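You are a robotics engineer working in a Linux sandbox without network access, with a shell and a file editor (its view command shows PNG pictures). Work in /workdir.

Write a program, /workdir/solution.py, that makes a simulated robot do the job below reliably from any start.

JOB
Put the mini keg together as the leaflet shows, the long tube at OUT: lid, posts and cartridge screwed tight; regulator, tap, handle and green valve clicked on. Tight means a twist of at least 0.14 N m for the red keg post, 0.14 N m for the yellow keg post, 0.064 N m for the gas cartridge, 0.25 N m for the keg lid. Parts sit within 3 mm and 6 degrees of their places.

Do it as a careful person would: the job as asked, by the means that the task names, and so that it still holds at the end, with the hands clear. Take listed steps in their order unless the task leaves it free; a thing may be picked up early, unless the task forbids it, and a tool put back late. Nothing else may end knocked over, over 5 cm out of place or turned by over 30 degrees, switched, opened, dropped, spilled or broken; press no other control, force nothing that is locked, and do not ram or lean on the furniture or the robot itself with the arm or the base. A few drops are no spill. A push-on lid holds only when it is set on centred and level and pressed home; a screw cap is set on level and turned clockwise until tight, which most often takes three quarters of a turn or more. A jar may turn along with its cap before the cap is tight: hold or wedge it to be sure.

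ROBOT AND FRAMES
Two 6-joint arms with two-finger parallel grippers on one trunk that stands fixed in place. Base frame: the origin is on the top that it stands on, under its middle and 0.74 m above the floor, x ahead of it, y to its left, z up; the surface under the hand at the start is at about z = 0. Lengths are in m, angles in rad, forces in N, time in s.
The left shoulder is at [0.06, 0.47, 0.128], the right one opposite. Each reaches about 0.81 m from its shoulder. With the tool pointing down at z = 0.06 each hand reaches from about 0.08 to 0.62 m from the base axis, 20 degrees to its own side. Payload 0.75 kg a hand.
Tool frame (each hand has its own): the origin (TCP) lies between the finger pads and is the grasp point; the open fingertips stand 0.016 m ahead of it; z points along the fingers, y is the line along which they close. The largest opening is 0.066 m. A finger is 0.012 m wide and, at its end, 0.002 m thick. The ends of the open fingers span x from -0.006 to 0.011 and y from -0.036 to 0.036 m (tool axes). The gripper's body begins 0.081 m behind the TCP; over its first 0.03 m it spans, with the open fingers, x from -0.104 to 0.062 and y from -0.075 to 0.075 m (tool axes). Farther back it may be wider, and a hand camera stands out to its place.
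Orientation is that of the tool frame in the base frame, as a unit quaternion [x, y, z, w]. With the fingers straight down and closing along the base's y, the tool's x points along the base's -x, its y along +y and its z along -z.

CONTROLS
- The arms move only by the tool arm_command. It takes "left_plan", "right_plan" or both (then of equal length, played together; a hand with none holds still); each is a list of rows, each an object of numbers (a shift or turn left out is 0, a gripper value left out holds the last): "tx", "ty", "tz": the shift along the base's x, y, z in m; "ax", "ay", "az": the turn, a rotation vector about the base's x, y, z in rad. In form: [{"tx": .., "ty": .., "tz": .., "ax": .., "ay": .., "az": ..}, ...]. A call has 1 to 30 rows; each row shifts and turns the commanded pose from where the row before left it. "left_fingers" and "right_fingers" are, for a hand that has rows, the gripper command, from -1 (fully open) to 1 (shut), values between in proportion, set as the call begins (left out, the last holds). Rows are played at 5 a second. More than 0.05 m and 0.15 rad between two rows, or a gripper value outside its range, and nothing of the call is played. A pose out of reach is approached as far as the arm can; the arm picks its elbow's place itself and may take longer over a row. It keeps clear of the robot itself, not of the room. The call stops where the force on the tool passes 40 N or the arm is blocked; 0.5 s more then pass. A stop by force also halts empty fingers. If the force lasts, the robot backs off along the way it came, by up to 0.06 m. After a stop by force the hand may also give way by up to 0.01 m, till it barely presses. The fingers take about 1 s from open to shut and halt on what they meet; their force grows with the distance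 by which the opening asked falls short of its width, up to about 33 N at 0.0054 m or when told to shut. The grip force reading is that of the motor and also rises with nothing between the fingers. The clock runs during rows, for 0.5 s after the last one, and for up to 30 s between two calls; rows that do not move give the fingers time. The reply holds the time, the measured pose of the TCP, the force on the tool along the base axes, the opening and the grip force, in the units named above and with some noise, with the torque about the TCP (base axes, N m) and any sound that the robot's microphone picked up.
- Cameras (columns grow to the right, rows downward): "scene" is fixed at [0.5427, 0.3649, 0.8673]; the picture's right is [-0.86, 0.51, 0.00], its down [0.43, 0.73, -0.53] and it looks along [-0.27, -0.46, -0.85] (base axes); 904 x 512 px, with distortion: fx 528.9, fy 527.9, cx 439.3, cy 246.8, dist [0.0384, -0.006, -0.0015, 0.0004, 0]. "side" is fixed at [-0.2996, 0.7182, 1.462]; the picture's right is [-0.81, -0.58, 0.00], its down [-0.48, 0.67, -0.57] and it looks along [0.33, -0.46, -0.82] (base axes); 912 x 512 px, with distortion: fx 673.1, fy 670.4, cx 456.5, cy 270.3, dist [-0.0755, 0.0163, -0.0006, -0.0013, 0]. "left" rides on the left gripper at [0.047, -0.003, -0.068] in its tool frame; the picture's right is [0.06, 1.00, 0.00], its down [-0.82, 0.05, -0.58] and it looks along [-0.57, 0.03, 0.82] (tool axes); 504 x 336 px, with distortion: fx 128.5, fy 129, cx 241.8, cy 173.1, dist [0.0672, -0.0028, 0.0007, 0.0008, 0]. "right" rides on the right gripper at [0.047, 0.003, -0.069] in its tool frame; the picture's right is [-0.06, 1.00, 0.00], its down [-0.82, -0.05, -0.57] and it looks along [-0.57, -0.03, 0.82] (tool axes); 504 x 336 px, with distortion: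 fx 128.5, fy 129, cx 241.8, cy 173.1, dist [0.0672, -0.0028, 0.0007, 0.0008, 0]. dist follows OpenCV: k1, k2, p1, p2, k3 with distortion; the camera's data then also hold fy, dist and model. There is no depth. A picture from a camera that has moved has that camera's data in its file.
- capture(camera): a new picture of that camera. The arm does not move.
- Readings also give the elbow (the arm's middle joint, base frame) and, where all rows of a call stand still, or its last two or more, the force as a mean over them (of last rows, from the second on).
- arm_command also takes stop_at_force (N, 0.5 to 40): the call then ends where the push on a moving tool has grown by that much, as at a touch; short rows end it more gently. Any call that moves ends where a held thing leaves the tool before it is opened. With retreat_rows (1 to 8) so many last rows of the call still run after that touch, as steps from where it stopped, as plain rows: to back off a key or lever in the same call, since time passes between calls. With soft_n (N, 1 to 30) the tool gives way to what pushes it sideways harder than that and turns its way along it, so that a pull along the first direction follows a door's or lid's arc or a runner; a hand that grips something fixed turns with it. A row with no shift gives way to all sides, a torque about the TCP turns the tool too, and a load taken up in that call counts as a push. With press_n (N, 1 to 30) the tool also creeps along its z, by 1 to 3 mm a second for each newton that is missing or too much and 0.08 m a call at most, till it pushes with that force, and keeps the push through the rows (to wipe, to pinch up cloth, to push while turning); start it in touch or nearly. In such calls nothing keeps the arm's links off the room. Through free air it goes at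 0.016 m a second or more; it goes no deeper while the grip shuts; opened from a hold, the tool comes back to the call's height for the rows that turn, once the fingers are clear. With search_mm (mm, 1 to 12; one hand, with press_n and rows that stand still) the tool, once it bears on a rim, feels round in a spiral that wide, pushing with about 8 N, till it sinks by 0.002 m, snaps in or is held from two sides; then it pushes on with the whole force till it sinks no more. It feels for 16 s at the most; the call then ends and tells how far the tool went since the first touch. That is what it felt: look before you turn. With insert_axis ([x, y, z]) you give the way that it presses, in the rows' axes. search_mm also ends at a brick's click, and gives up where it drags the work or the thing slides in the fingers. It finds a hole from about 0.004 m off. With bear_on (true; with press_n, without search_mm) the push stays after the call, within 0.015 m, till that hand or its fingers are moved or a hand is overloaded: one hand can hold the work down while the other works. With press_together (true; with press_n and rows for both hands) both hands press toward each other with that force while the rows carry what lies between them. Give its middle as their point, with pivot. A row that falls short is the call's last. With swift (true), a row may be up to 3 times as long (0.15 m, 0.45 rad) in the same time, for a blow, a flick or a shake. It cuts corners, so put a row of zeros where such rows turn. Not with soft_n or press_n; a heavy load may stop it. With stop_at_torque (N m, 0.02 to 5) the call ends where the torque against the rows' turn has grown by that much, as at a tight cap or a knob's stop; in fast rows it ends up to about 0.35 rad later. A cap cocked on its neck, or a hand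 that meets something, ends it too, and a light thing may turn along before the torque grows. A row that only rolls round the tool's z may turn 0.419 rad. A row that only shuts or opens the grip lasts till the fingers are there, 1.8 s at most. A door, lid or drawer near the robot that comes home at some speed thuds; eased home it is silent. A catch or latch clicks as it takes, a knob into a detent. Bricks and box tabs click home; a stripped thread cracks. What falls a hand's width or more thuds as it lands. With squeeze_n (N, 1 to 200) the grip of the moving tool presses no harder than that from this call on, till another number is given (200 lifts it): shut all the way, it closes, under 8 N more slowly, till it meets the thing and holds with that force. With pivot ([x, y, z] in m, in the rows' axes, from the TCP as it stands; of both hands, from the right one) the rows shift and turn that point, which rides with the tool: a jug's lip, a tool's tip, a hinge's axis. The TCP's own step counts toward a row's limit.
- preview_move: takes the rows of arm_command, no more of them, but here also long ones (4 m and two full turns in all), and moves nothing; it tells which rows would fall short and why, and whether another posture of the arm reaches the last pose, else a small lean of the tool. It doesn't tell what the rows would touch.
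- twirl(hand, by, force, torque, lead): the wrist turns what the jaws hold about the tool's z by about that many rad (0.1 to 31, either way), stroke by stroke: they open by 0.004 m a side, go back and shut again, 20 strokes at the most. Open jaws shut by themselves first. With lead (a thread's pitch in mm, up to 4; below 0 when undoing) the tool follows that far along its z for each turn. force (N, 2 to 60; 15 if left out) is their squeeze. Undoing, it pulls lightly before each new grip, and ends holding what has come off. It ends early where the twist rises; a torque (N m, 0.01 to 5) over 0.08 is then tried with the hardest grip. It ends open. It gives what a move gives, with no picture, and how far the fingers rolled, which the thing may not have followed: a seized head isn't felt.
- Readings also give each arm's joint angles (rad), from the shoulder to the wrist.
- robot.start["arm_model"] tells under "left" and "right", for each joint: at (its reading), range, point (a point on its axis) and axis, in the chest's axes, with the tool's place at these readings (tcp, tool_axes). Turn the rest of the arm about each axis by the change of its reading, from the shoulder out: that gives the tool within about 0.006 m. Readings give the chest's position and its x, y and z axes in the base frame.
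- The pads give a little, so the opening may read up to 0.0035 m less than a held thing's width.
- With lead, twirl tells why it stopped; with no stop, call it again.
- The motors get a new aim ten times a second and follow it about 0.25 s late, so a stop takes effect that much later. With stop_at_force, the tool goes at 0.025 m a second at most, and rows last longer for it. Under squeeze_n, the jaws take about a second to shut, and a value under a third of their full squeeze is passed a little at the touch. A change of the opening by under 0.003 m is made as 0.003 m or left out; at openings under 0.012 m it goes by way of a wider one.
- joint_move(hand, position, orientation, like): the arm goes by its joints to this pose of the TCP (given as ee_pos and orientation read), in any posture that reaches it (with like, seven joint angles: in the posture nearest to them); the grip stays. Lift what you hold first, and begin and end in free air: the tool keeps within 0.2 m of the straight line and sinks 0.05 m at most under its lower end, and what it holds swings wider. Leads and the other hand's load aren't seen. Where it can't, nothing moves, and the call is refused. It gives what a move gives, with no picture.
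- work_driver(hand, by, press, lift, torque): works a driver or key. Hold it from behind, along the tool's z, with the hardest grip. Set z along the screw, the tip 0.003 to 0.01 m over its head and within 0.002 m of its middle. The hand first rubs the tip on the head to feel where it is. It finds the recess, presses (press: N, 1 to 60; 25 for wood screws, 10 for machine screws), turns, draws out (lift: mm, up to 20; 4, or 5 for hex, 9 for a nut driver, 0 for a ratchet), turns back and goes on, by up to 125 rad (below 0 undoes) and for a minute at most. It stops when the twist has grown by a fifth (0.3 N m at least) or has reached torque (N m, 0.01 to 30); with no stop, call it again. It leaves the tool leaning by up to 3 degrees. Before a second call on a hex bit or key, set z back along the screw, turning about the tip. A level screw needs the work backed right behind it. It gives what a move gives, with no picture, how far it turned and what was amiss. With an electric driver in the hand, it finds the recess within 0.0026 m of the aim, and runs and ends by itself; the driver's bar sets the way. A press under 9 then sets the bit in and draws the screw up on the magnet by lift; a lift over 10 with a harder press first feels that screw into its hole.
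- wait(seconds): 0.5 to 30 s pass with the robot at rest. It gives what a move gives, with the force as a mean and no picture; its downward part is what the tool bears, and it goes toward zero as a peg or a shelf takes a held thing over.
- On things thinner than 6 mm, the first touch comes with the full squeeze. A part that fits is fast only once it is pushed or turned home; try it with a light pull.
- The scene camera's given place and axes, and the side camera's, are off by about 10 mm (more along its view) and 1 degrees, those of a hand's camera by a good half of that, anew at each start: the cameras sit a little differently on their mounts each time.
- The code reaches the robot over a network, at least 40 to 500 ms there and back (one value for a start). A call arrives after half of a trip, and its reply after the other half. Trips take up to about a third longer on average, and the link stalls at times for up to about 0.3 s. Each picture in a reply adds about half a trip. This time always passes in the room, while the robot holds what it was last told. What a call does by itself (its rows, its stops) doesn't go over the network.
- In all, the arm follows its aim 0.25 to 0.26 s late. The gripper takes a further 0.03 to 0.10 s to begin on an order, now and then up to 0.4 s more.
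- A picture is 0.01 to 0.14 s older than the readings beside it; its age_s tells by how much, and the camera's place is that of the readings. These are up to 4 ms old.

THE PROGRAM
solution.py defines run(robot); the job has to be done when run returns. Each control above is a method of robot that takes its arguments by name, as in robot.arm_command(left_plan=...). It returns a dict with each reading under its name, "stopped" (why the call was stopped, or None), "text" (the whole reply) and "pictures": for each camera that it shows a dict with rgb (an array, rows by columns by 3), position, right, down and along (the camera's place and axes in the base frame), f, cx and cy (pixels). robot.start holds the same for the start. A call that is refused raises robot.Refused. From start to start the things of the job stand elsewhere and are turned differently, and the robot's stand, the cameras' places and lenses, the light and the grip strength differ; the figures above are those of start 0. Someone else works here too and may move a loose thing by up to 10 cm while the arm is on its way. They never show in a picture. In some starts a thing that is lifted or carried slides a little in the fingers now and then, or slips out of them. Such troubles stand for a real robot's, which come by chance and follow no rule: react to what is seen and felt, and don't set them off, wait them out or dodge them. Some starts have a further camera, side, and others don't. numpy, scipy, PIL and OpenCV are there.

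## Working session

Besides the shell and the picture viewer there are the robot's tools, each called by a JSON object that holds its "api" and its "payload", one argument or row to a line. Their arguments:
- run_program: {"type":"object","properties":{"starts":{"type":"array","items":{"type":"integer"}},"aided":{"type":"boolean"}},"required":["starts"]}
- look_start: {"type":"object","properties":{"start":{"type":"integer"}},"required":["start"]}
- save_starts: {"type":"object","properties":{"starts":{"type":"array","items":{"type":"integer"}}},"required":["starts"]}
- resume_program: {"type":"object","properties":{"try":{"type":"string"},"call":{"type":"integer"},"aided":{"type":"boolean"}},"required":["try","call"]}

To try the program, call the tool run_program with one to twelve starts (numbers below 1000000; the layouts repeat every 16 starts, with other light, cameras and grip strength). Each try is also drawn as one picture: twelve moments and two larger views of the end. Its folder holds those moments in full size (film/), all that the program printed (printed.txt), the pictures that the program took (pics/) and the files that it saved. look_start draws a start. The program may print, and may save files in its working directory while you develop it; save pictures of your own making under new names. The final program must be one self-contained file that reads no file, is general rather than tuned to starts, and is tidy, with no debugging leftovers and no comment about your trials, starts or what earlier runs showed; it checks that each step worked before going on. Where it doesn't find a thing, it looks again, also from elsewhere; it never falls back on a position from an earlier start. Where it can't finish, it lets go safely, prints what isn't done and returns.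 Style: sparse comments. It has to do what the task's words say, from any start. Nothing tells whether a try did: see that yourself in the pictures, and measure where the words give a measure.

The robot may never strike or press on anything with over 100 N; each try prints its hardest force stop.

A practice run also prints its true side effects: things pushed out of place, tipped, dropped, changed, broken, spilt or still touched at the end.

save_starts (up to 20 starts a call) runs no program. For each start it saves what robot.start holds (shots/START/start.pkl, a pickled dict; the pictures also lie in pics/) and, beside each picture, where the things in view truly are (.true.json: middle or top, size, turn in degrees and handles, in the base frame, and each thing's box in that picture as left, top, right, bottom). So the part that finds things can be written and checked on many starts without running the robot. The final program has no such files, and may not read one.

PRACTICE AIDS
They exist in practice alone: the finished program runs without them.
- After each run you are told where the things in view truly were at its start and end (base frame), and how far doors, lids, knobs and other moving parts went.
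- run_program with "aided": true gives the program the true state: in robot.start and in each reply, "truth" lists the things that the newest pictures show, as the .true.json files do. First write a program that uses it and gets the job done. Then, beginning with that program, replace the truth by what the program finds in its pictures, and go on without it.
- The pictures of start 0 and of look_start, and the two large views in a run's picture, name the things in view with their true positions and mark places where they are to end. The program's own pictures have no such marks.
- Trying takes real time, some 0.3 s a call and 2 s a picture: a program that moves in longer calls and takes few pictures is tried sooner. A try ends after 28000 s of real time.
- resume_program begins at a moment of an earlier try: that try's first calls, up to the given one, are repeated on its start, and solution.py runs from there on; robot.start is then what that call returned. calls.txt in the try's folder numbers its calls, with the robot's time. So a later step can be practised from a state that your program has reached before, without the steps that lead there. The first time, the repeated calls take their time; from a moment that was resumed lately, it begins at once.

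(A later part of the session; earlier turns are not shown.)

{"api": "run_program", "payload": {
  "starts": [167,168,169,170,171,172,173,174,175,176]
}}

```text
start 167: the program ran to its end; ended at 2228 s after 1191 calls; force stops 0; side effects: none; picture: runs/082_start167/film.png
truly, at the start (base frame, m): mini keg middle [0.274, -0.083, 0.063], turned -166.0 degrees; short dip tube middle [0.278, 0.226, 0.018], turned -1.0 degrees; long dip tube middle [0.408, 0.211, 0.057], turned -87.0 degrees; poppet valve middle [0.43, 0.24, 0.013], turned -162.0 degrees; poppet valve middle [0.428, -0.24, 0.013], turned 77.0 degrees; lid gasket middle [0.109, -0.243, 0.003], turned 162.0 degrees; keg lid middle [0.228, -0.303, 0.007], turned -94.0 degrees; relief valve middle [0.457, -0.106, 0.009], turned -90.0 degrees; red keg post middle [0.298, 0.09, 0.013], turned 16.0 degrees; yellow keg post middle [0.129, -0.066, 0.013], turned -179.0 degrees; gas regulator middle [0.143, 0.264, 0.014], turned -63.0 degrees; tap coupler middle [0.301, -0.416, 0.01], turned -17.0 degrees; tap handle middle [0.342, -0.303, 0.011], turned 130.0 degrees; gas cartridge middle [0.163, 0.066, 0.009], turned 168.0 degrees; cartridge block middle [0.218, 0.15, 0.015], turned -90.0 degrees; tube block middle [0.412, 0.157, 0.011], turned -87.0 degrees
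truly, at the end (base frame, m): mini keg middle [0.272, -0.085, 0.063], turned -165.0 degrees; long dip tube middle [0.216, -0.1, 0.073], turned 2.0 degrees; poppet valve middle [0.328, -0.07, 0.132], turned -163.0 degrees; poppet valve middle [0.217, -0.1, 0.132], turned 88.0 degrees; lid gasket middle [0.273, -0.085, 0.115], turned 111.0 degrees; keg lid middle [0.272, -0.085, 0.125], turned 158.0 degrees; relief valve middle [0.273, -0.085, 0.137], turned 16.0 degrees; red keg post middle [0.328, -0.07, 0.129], turned 72.0 degrees; yellow keg post middle [0.216, -0.1, 0.129], turned -59.0 degrees; gas regulator middle [0.328, -0.066, 0.152], turned -166.0 degrees; tap coupler middle [0.212, -0.083, 0.149], turned -166.0 degrees; tap handle middle [0.216, -0.1, 0.183], turned -104.0 degrees; gas cartridge middle [0.328, -0.07, 0.191], turned 60.0 degrees; white lead middle [0.329, 0.384, 0.003]; white plug middle [0.309, 0.481, 0.006], turned -180.0 degrees; white plug middle [0.349, 0.481, 0.006], turned -180.0 degrees

start 168: the program ran to its end; ended at 2309 s after 1251 calls; force stops 0; side effects: none; picture: runs/082_start168/film.png
truly, at the start (base frame, m): mini keg middle [0.298, -0.06, 0.063], turned -90.0 degrees; short dip tube middle [0.382, 0.252, 0.018], turned 178.0 degrees; long dip tube middle [0.398, 0.204, 0.057], turned -90.0 degrees; poppet valve middle [0.455, 0.159, 0.013], turned -173.0 degrees; poppet valve middle [0.22, 0.249, 0.013], turned -154.0 degrees; lid gasket middle [0.111, -0.182, 0.003], turned 105.0 degrees; keg lid middle [0.403, -0.304, 0.007], turned -91.0 degrees; relief valve middle [0.42, -0.031, 0.009], turned 125.0 degrees; red keg post middle [0.33, 0.116, 0.013], turned -22.0 degrees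; yellow keg post middle [0.175, -0.091, 0.013], turned 109.0 degrees; gas regulator middle [0.279, 0.265, 0.014], turned 32.0 degrees; tap coupler middle [0.401, -0.401, 0.01], turned -153.0 degrees; tap handle middle [0.234, -0.264, 0.011], turned -38.0 degrees; gas cartridge middle [0.132, 0.214, 0.009], turned 161.0 degrees; tube block middle [0.398, 0.15, 0.011], turned -90.0 degrees; cartridge block middle [0.218, 0.15, 0.015], turned -90.0 degrees
truly, at the end (base frame, m): mini keg middle [0.298, -0.061, 0.063], turned -90.0 degrees; short dip tube middle [0.298, -0.003, 0.108], turned -88.0 degrees; long dip tube middle [0.299, -0.119, 0.073], turned -31.0 degrees; poppet valve middle [0.299, -0.119, 0.132], turned -132.0 degrees; lid gasket middle [0.298, -0.062, 0.115], turned 48.0 degrees; keg lid middle [0.298, -0.061, 0.125], turned -75.0 degrees; relief valve middle [0.298, -0.061, 0.136], turned 163.0 degrees; yellow keg post middle [0.299, -0.119, 0.129], turned -30.0 degrees; gas regulator middle [0.295, -0.003, 0.152], turned -89.0 degrees; tap coupler middle [0.281, -0.118, 0.149], turned -93.0 degrees; tap handle middle [0.299, -0.119, 0.183], turned -132.0 degrees; gas cartridge middle [0.298, -0.003, 0.191], turned 66.0 degrees; white lead middle [0.329, 0.384, 0.003]; white plug middle [0.309, 0.481, 0.006], turned -180.0 degrees; white plug middle [0.349, 0.481, 0.006], turned -180.0 degrees; pear brew jar middle [0.432, 0.582, 0.061], turned -90.0 degrees

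start 169: the program ran to its end; ended at 2097 s after 1172 calls; force stops 0; side effects: none; picture: runs/082_start169/film.png
truly, at the start (base frame, m): mini keg middle [0.346, -0.119, 0.063], turned -94.0 degrees; short dip tube middle [0.581, 0.184, 0.018], turned -46.0 degrees; long dip tube middle [0.407, 0.16, 0.057], turned -83.0 degrees; poppet valve middle [0.465, 0.015, 0.013], turned 80.0 degrees; poppet valve middle [0.489, 0.092, 0.013], turned 123.0 degrees; lid gasket middle [0.187, -0.392, 0.003], turned -43.0 degrees; keg lid middle [0.356, -0.401, 0.007], turned 29.0 degrees; relief valve middle [0.172, -0.233, 0.009], turned 40.0 degrees; red keg post middle [0.333, 0.022, 0.013], turned -84.0 degrees; yellow keg post middle [0.128, -0.176, 0.013], turned -39.0 degrees; gas regulator middle [0.186, -0.081, 0.014], turned -7.0 degrees; tap coupler middle [0.455, -0.466, 0.01], turned -3.0 degrees; tap handle middle [0.496, -0.145, 0.011], turned -32.0 degrees; gas cartridge middle [0.115, 0.087, 0.009], turned -164.0 degrees; pear brew jar middle [0.482, 0.532, 0.061], turned -90.0 degrees; white plug middle [0.399, 0.431, 0.006], turned -180.0 degrees
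truly, at the end (base frame, m): mini keg middle [0.346, -0.12, 0.063], turned -93.0 degrees; short dip tube middle [0.349, -0.062, 0.108], turned -87.0 degrees; long dip tube middle [0.343, -0.178, 0.073], turned 1.0 degrees; poppet valve middle [0.343, -0.178, 0.132], turned 48.0 degrees; poppet valve middle [0.349, -0.062, 0.132], turned 45.0 degrees; lid gasket middle [0.345, -0.12, 0.115], turned -134.0 degrees; keg lid middle [0.346, -0.12, 0.125], turned 54.0 degrees; relief valve middle [0.346, -0.12, 0.136], turned -49.0 degrees; red keg post middle [0.349, -0.062, 0.129], turned -176.0 degrees; yellow keg post middle [0.342, -0.178, 0.129], turned -50.0 degrees; gas regulator middle [0.345, -0.062, 0.152], turned -94.0 degrees; tap coupler middle [0.325, -0.177, 0.149], turned -92.0 degrees; tap handle middle [0.342, -0.178, 0.183], turned -161.0 degrees; gas cartridge middle [0.349, -0.062, 0.191], turned 148.0 degrees; white plug middle [0.359, 0.431, 0.006], turned 180.0 degrees; pear brew jar middle [0.482, 0.532, 0.061], turned -90.0 degrees

start 170: the program ran to its end; ended at 2527 s after 1655 calls; force stops 0; side effects: none; picture: runs/082_start170/film.png
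truly, at the start (base frame, m): mini keg middle [0.414, -0.109, 0.063], turned -166.0 degrees; short dip tube middle [0.461, 0.139, 0.018], turned 143.0 degrees; long dip tube middle [0.422, 0.167, 0.057], turned -84.0 degrees; poppet valve middle [0.212, 0.024, 0.013], turned -109.0 degrees; poppet valve middle [0.521, 0.205, 0.013], turned 97.0 degrees; lid gasket middle [0.136, -0.211, 0.003], turned -19.0 degrees; keg lid middle [0.387, -0.28, 0.007], turned -95.0 degrees; relief valve middle [0.518, 0.054, 0.009], turned 97.0 degrees; red keg post middle [0.234, -0.023, 0.013], turned -170.0 degrees; yellow keg post middle [0.243, -0.176, 0.013], turned -149.0 degrees; gas regulator middle [0.15, -0.11, 0.014], turned -83.0 degrees; tap coupler middle [0.382, -0.42, 0.01], turned -51.0 degrees; tap handle middle [0.243, -0.362, 0.011], turned -40.0 degrees; gas cartridge middle [0.175, 0.091, 0.009], turned -77.0 degrees; pear brew jar middle [0.482, 0.532, 0.061], turned -90.0 degrees; white plug middle [0.399, 0.431, 0.006], turned -180.0 degrees
truly, at the end (base frame, m): mini keg middle [0.414, -0.115, 0.063], turned -170.0 degrees; poppet valve middle [0.357, -0.125, 0.132], turned -146.0 degrees; lid gasket middle [0.413, -0.115, 0.115], turned -162.0 degrees; keg lid middle [0.414, -0.115, 0.125], turned -94.0 degrees; relief valve middle [0.414, -0.115, 0.137], turned 96.0 degrees; red keg post middle [0.471, -0.105, 0.129], turned -78.0 degrees; yellow keg post middle [0.357, -0.125, 0.129], turned 143.0 degrees; gas regulator middle [0.471, -0.101, 0.152], turned -169.0 degrees; tap coupler middle [0.354, -0.108, 0.149], turned -169.0 degrees; tap handle middle [0.357, -0.125, 0.183], turned -125.0 degrees; gas cartridge middle [0.471, -0.105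, 0.191], turned 141.0 degrees; white plug middle [0.359, 0.431, 0.006], turned -180.0 degrees; white plug middle [0.399, 0.431, 0.006], turned -180.0 degrees; pear brew jar middle [0.482, 0.532, 0.061], turned -90.0 degrees; red plug middle [0.431, 0.431, 0.007], turned -180.0 degrees; white lead middle [0.379, 0.334, 0.003]

start 171: the program ran to its end; ended at 2021 s after 1190 calls; force stops 0; side effects: none; picture: runs/082_start171/film.png
truly, at the start (base frame, m): mini keg middle [0.241, -0.024, 0.063], turned -88.0 degrees; short dip tube middle [0.437, 0.281, 0.018], turned -116.0 degrees; long dip tube middle [0.425, 0.147, 0.057], turned -82.0 degrees; poppet valve middle [0.221, 0.209, 0.013], turned -86.0 degrees; poppet valve middle [0.205, -0.158, 0.013], turned -30.0 degrees; lid gasket middle [0.473, -0.394, 0.003], turned 156.0 degrees; keg lid middle [0.316, -0.223, 0.007], turned 72.0 degrees; relief valve middle [0.46, -0.277, 0.009], turned 141.0 degrees; red keg post middle [0.281, 0.166, 0.013], turned 104.0 degrees; yellow keg post middle [0.338, -0.153, 0.017], turned -104.0 degrees; gas regulator middle [0.406, 0.22, 0.014], turned 36.0 degrees; tap coupler middle [0.108, -0.259, 0.01], turned 141.0 degrees; tap handle middle [0.444, -0.136, 0.011], turned 176.0 degrees; gas cartridge middle [0.179, 0.153, 0.036], turned -101.0 degrees; tube block middle [0.432, 0.094, 0.011], turned -82.0 degrees; cartridge block middle [0.179, 0.153, 0.015], turned -101.0 degrees
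truly, at the end (base frame, m): mini keg middle [0.241, -0.024, 0.063], turned -88.0 degrees; short dip tube middle [0.239, 0.034, 0.108], turned -133.0 degrees; long dip tube middle [0.243, -0.082, 0.073], turned -46.0 degrees; poppet valve middle [0.239, 0.034, 0.132], turned -98.0 degrees; lid gasket middle [0.241, -0.024, 0.115], turned 82.0 degrees; keg lid middle [0.241, -0.024, 0.125], turned 92.0 degrees; relief valve middle [0.241, -0.024, 0.137], turned -58.0 degrees; red keg post middle [0.24, 0.034, 0.129], turned 17.0 degrees; yellow keg post middle [0.243, -0.082, 0.129], turned -97.0 degrees; gas regulator middle [0.236, 0.034, 0.152], turned -87.0 degrees; tap coupler middle [0.226, -0.082, 0.149], turned -89.0 degrees; tap handle middle [0.243, -0.082, 0.183], turned -96.0 degrees; gas cartridge middle [0.24, 0.034, 0.191], turned -113.0 degrees; white lead middle [0.329, 0.384, 0.003]; white plug middle [0.309, 0.481, 0.006], turned 180.0 degrees; white plug middle [0.349, 0.481, 0.006], turned -180.0 degrees

start 172: the program ran to its end; ended at 2182 s after 1191 calls; force stops 0; side effects: none; picture: runs/082_start172/film.png
truly, at the start (base frame, m): mini keg middle [0.298, -0.081, 0.063], turned -86.0 degrees; short dip tube middle [0.458, 0.22, 0.018], turned 59.0 degrees; long dip tube middle [0.398, 0.204, 0.057], turned -90.0 degrees; poppet valve middle [0.218, 0.08, 0.013], turned -25.0 degrees; poppet valve middle [0.451, -0.035, 0.013], turned 174.0 degrees; lid gasket middle [0.096, -0.011, 0.003], turned -47.0 degrees; keg lid middle [0.258, -0.364, 0.007], turned 163.0 degrees; relief valve middle [0.439, -0.096, 0.009], turned -148.0 degrees; red keg post middle [0.334, 0.071, 0.013], turned 52.0 degrees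; yellow keg post middle [0.302, -0.293, 0.013], turned -144.0 degrees; gas regulator middle [0.295, 0.208, 0.014], turned 91.0 degrees; tap coupler middle [0.363, -0.314, 0.01], turned -120.0 degrees; tap handle middle [0.116, -0.318, 0.011], turned -93.0 degrees; gas cartridge middle [0.288, 0.132, 0.009], turned 22.0 degrees; pear brew jar middle [0.432, 0.582, 0.061], turned -90.0 degrees; white plug middle [0.309, 0.481, 0.006], turned -180.0 degrees
truly, at the end (base frame, m): mini keg middle [0.297, -0.08, 0.063], turned -86.0 degrees; short dip tube middle [0.293, -0.023, 0.108], turned 138.0 degrees; long dip tube middle [0.301, -0.138, 0.073], turned -17.0 degrees; poppet valve middle [0.293, -0.023, 0.132], turned -37.0 degrees; poppet valve middle [0.301, -0.138, 0.132], turned 178.0 degrees; lid gasket middle [0.297, -0.082, 0.115], turned -88.0 degrees; keg lid middle [0.297, -0.08, 0.125], turned -17.0 degrees; relief valve middle [0.297, -0.081, 0.137], turned -25.0 degrees; red keg post middle [0.293, -0.023, 0.129], turned 49.0 degrees; yellow keg post middle [0.301, -0.138, 0.129], turned -73.0 degrees; gas regulator middle [0.29, -0.023, 0.152], turned -87.0 degrees; tap coupler middle [0.284, -0.138, 0.149], turned -90.0 degrees; tap handle middle [0.301, -0.138, 0.183], turned -130.0 degrees; gas cartridge middle [0.293, -0.023, 0.191], turned 64.0 degrees; white lead middle [0.329, 0.384, 0.003]; white plug middle [0.309, 0.481, 0.006], turned -180.0 degrees

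start 173: the program ran to its end; ended at 2975 s after 1548 calls; force stops 0; side effects: none; picture: runs/082_start173/film.png
truly, at the start (base frame, m): mini keg middle [0.318, -0.063, 0.063], turned -95.0 degrees; short dip tube middle [0.283, 0.162, 0.018], turned 46.0 degrees; long dip tube middle [0.401, 0.218, 0.057], turned -76.0 degrees; poppet valve middle [0.233, 0.094, 0.013], turned -20.0 degrees; poppet valve middle [0.446, -0.078, 0.013], turned -179.0 degrees; lid gasket middle [0.248, -0.366, 0.003], turned 140.0 degrees; keg lid middle [0.249, -0.274, 0.007], turned -65.0 degrees; relief valve middle [0.242, -0.377, 0.01], turned 9.0 degrees; red keg post middle [0.303, 0.072, 0.013], turned 150.0 degrees; yellow keg post middle [0.115, -0.102, 0.013], turned 20.0 degrees; gas regulator middle [0.161, 0.046, 0.014], turned 111.0 degrees; tap coupler middle [0.527, -0.349, 0.01], turned -15.0 degrees; tap handle middle [0.131, -0.243, 0.011], turned 114.0 degrees; gas cartridge middle [0.212, 0.235, 0.009], turned -64.0 degrees; pear brew jar middle [0.432, 0.582, 0.061], turned -90.0 degrees; red plug middle [0.381, 0.481, 0.007], turned -180.0 degrees
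truly, at the end (base frame, m): mini keg middle [0.314, -0.06, 0.063], turned -96.0 degrees; short dip tube middle [0.32, -0.002, 0.108], turned -178.0 degrees; long dip tube middle [0.307, -0.117, 0.073], turned 161.0 degrees; poppet valve middle [0.32, -0.002, 0.132], turned -6.0 degrees; poppet valve middle [0.308, -0.117, 0.132], turned 106.0 degrees; lid gasket middle [0.314, -0.06, 0.115], turned -34.0 degrees; keg lid middle [0.314, -0.06, 0.125], turned -75.0 degrees; relief valve middle [0.314, -0.06, 0.136], turned -141.0 degrees; red keg post middle [0.32, -0.002, 0.129], turned 161.0 degrees; yellow keg post middle [0.307, -0.117, 0.129], turned -60.0 degrees; gas regulator middle [0.317, -0.002, 0.152], turned -96.0 degrees; tap coupler middle [0.29, -0.114, 0.149], turned -100.0 degrees; tap handle middle [0.131, -0.243, 0.011], turned 114.0 degrees; gas cartridge middle [0.32, -0.002, 0.191], turned 176.0 degrees; white lead middle [0.329, 0.384, 0.003]; white plug middle [0.309, 0.481, 0.006], turned -180.0 degrees
Stopped: the cartridge does not get tight.
Not done: cartridge, handle
The right hand could not be cleared: out of reach

start 174: the program ran to its end; ended at 2464 s after 1570 calls; force stops 0; side effects: none; picture: runs/082_start174/film.png
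truly, at the start (base frame, m): mini keg middle [0.359, -0.065, 0.063], turned -94.0 degrees; short dip tube middle [0.385, 0.188, 0.018], turned 47.0 degrees; long dip tube middle [0.418, 0.199, 0.057], turned -82.0 degrees; poppet valve middle [0.301, 0.254, 0.013], turned -11.0 degrees; poppet valve middle [0.482, -0.076, 0.013], turned -92.0 degrees; lid gasket middle [0.387, -0.244, 0.003], turned 150.0 degrees; keg lid middle [0.417, -0.41, 0.007], turned -178.0 degrees; relief valve middle [0.221, -0.036, 0.009], turned 94.0 degrees; red keg post middle [0.297, 0.07, 0.013], turned 15.0 degrees; yellow keg post middle [0.197, -0.254, 0.013], turned -88.0 degrees; gas regulator middle [0.166, -0.016, 0.014], turned -99.0 degrees; tap coupler middle [0.227, -0.395, 0.01], turned 11.0 degrees; tap handle middle [0.225, -0.163, 0.011], turned 84.0 degrees; gas cartridge middle [0.308, 0.135, 0.009], turned -114.0 degrees; cartridge block middle [0.268, 0.15, 0.015], turned -90.0 degrees; tube block middle [0.425, 0.146, 0.011], turned -82.0 degrees
truly, at the end (base frame, m): mini keg middle [0.357, -0.066, 0.063], turned -95.0 degrees; short dip tube middle [0.363, -0.008, 0.108], turned -57.0 degrees; long dip tube middle [0.352, -0.124, 0.073], turned -17.0 degrees; poppet valve middle [0.363, -0.008, 0.132], turned 104.0 degrees; lid gasket middle [0.358, -0.066, 0.115], turned 23.0 degrees; keg lid middle [0.357, -0.066, 0.125], turned -137.0 degrees; relief valve middle [0.357, -0.066, 0.136], turned 113.0 degrees; red keg post middle [0.363, -0.008, 0.129], turned 75.0 degrees; yellow keg post middle [0.352, -0.124, 0.129], turned -28.0 degrees; gas regulator middle [0.359, -0.008, 0.152], turned -95.0 degrees; tap coupler middle [0.335, -0.12, 0.149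], turned -104.0 degrees; tap handle middle [0.352, -0.124, 0.183], turned -51.0 degrees; gas cartridge middle [0.363, -0.008, 0.191], turned 103.0 degrees; white plug middle [0.359, 0.481, 0.006], turned -180.0 degrees; white lead middle [0.379, 0.384, 0.003]; white plug middle [0.399, 0.481, 0.006], turned -180.0 degrees

start 175: the program ran to its end; ended at 2627 s after 1366 calls; force stops 0; side effects: none; picture: runs/082_start175/film.png
truly, at the start (base frame, m): mini keg middle [0.248, -0.072, 0.063], turned -92.0 degrees; short dip tube middle [0.46, 0.155, 0.018], turned -142.0 degrees; long dip tube middle [0.398, 0.204, 0.057], turned -90.0 degrees; poppet valve middle [0.18, 0.23, 0.013], turned -83.0 degrees; poppet valve middle [0.308, 0.172, 0.013], turned 102.0 degrees; lid gasket middle [0.353, -0.227, 0.003], turned 103.0 degrees; keg lid middle [0.164, -0.278, 0.007], turned -158.0 degrees; relief valve middle [0.454, -0.123, 0.009], turned 18.0 degrees; red keg post middle [0.183, 0.049, 0.013], turned 3.0 degrees; yellow keg post middle [0.27, -0.271, 0.013], turned 22.0 degrees; gas regulator middle [0.304, 0.116, 0.014], turned 133.0 degrees; tap coupler middle [0.387, -0.317, 0.01], turned -138.0 degrees; tap handle middle [0.393, -0.037, 0.011], turned -9.0 degrees; gas cartridge middle [0.142, 0.104, 0.009], turned -169.0 degrees; cartridge block middle [0.218, 0.15, 0.015], turned -90.0 degrees; tube block middle [0.398, 0.15, 0.011], turned -90.0 degrees
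truly, at the end (base frame, m): mini keg middle [0.246, -0.079, 0.063], turned -94.0 degrees; short dip tube middle [0.249, -0.022, 0.108], turned 89.0 degrees; long dip tube middle [0.242, -0.137, 0.073], turned 123.0 degrees; poppet valve middle [0.242, -0.137, 0.132], turned 137.0 degrees; lid gasket middle [0.246, -0.08, 0.115], turned 107.0 degrees; keg lid middle [0.246, -0.079, 0.125], turned 61.0 degrees; relief valve middle [0.246, -0.08, 0.137], turned -29.0 degrees; red keg post middle [0.25, -0.022, 0.129], turned 167.0 degrees; yellow keg post middle [0.241, -0.137, 0.129], turned -19.0 degrees; gas regulator middle [0.246, -0.021, 0.152], turned -94.0 degrees; tap coupler middle [0.224, -0.136, 0.149], turned -94.0 degrees; tap handle middle [0.241, -0.137, 0.183], turned -128.0 degrees; gas cartridge middle [0.25, -0.022, 0.191], turned 41.0 degrees; white lead middle [0.329, 0.384, 0.003]; red plug middle [0.381, 0.481, 0.007], turned -180.0 degrees; red lead middle [0.4, 0.384, 0.003]

start 176: the program ran to its end; ended at 2748 s after 1520 calls; force stops 0; side effects: none; picture: runs/082_start176/film.png
truly, at the start (base frame, m): mini keg middle [0.326, -0.062, 0.063], turned -90.0 degrees; short dip tube middle [0.519, 0.19, 0.018], turned -118.0 degrees; long dip tube middle [0.419, 0.212, 0.057], turned -100.0 degrees; poppet valve middle [0.361, 0.274, 0.013], turned -21.0 degrees; poppet valve middle [0.138, 0.19, 0.013], turned 131.0 degrees; lid gasket middle [0.328, -0.399, 0.003], turned 13.0 degrees; keg lid middle [0.258, -0.274, 0.007], turned 99.0 degrees; relief valve middle [0.459, -0.069, 0.009], turned 28.0 degrees; red keg post middle [0.312, 0.104, 0.013], turned -96.0 degrees; yellow keg post middle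 [0.283, -0.195, 0.013], turned 162.0 degrees; gas regulator middle [0.173, 0.004, 0.014], turned 138.0 degrees; tap coupler middle [0.175, -0.092, 0.01], turned -13.0 degrees; tap handle middle [0.356, -0.291, 0.011], turned -148.0 degrees; gas cartridge middle [0.253, 0.101, 0.036], turned -80.0 degrees; cartridge block middle [0.253, 0.101, 0.015], turned -80.0 degrees; tube block middle [0.41, 0.159, 0.011], turned -100.0 degrees
truly, at the end (base frame, m): mini keg middle [0.327, -0.062, 0.063], turned -91.0 degrees; short dip tube middle [0.327, -0.004, 0.108], turned 5.0 degrees; long dip tube middle [0.326, -0.12, 0.073], turned -13.0 degrees; poppet valve middle [0.327, -0.12, 0.132], turned 73.0 degrees; lid gasket middle [0.326, -0.062, 0.115], turned -116.0 degrees; keg lid middle [0.327, -0.062, 0.125], turned 95.0 degrees; relief valve middle [0.327, -0.062, 0.137], turned -60.0 degrees; red keg post middle [0.327, -0.004, 0.129], turned 37.0 degrees; yellow keg post middle [0.326, -0.12, 0.129], turned -98.0 degrees; gas regulator middle [0.324, -0.004, 0.152], turned -89.0 degrees; tap coupler middle [0.309, -0.12, 0.149], turned -90.0 degrees; tap handle middle [0.326, -0.12, 0.183], turned -44.0 degrees; gas cartridge middle [0.327, -0.004, 0.191], turned -93.0 degrees; white lead middle [0.329, 0.384, 0.003]; white plug middle [0.309, 0.481, 0.006], turned -180.0 degrees; white plug middle [0.349, 0.481, 0.006], turned -180.0 degrees
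```

```bash
cd /workdir; cmp solution.py tmp/built_082.py && echo same; cat runs/082_start17?/printed.txt runs/082_start16?/printed.txt
```

```text
same
Stopped: the cartridge does not get tight.
Not done: cartridge, handle
The right hand could not be cleared: out of reach
```

View /workdir/runs/082_start173/film.png

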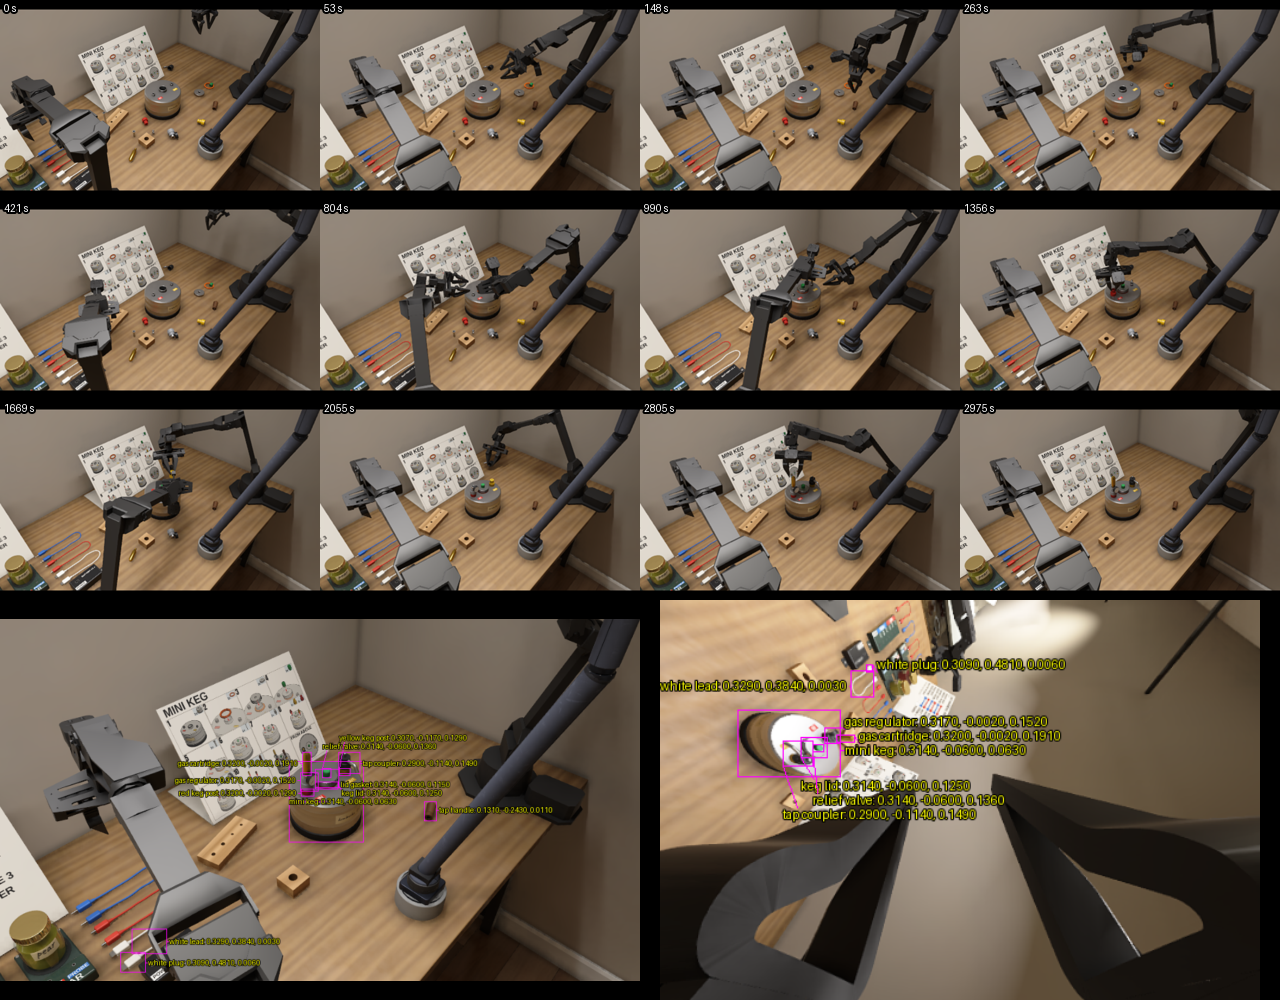

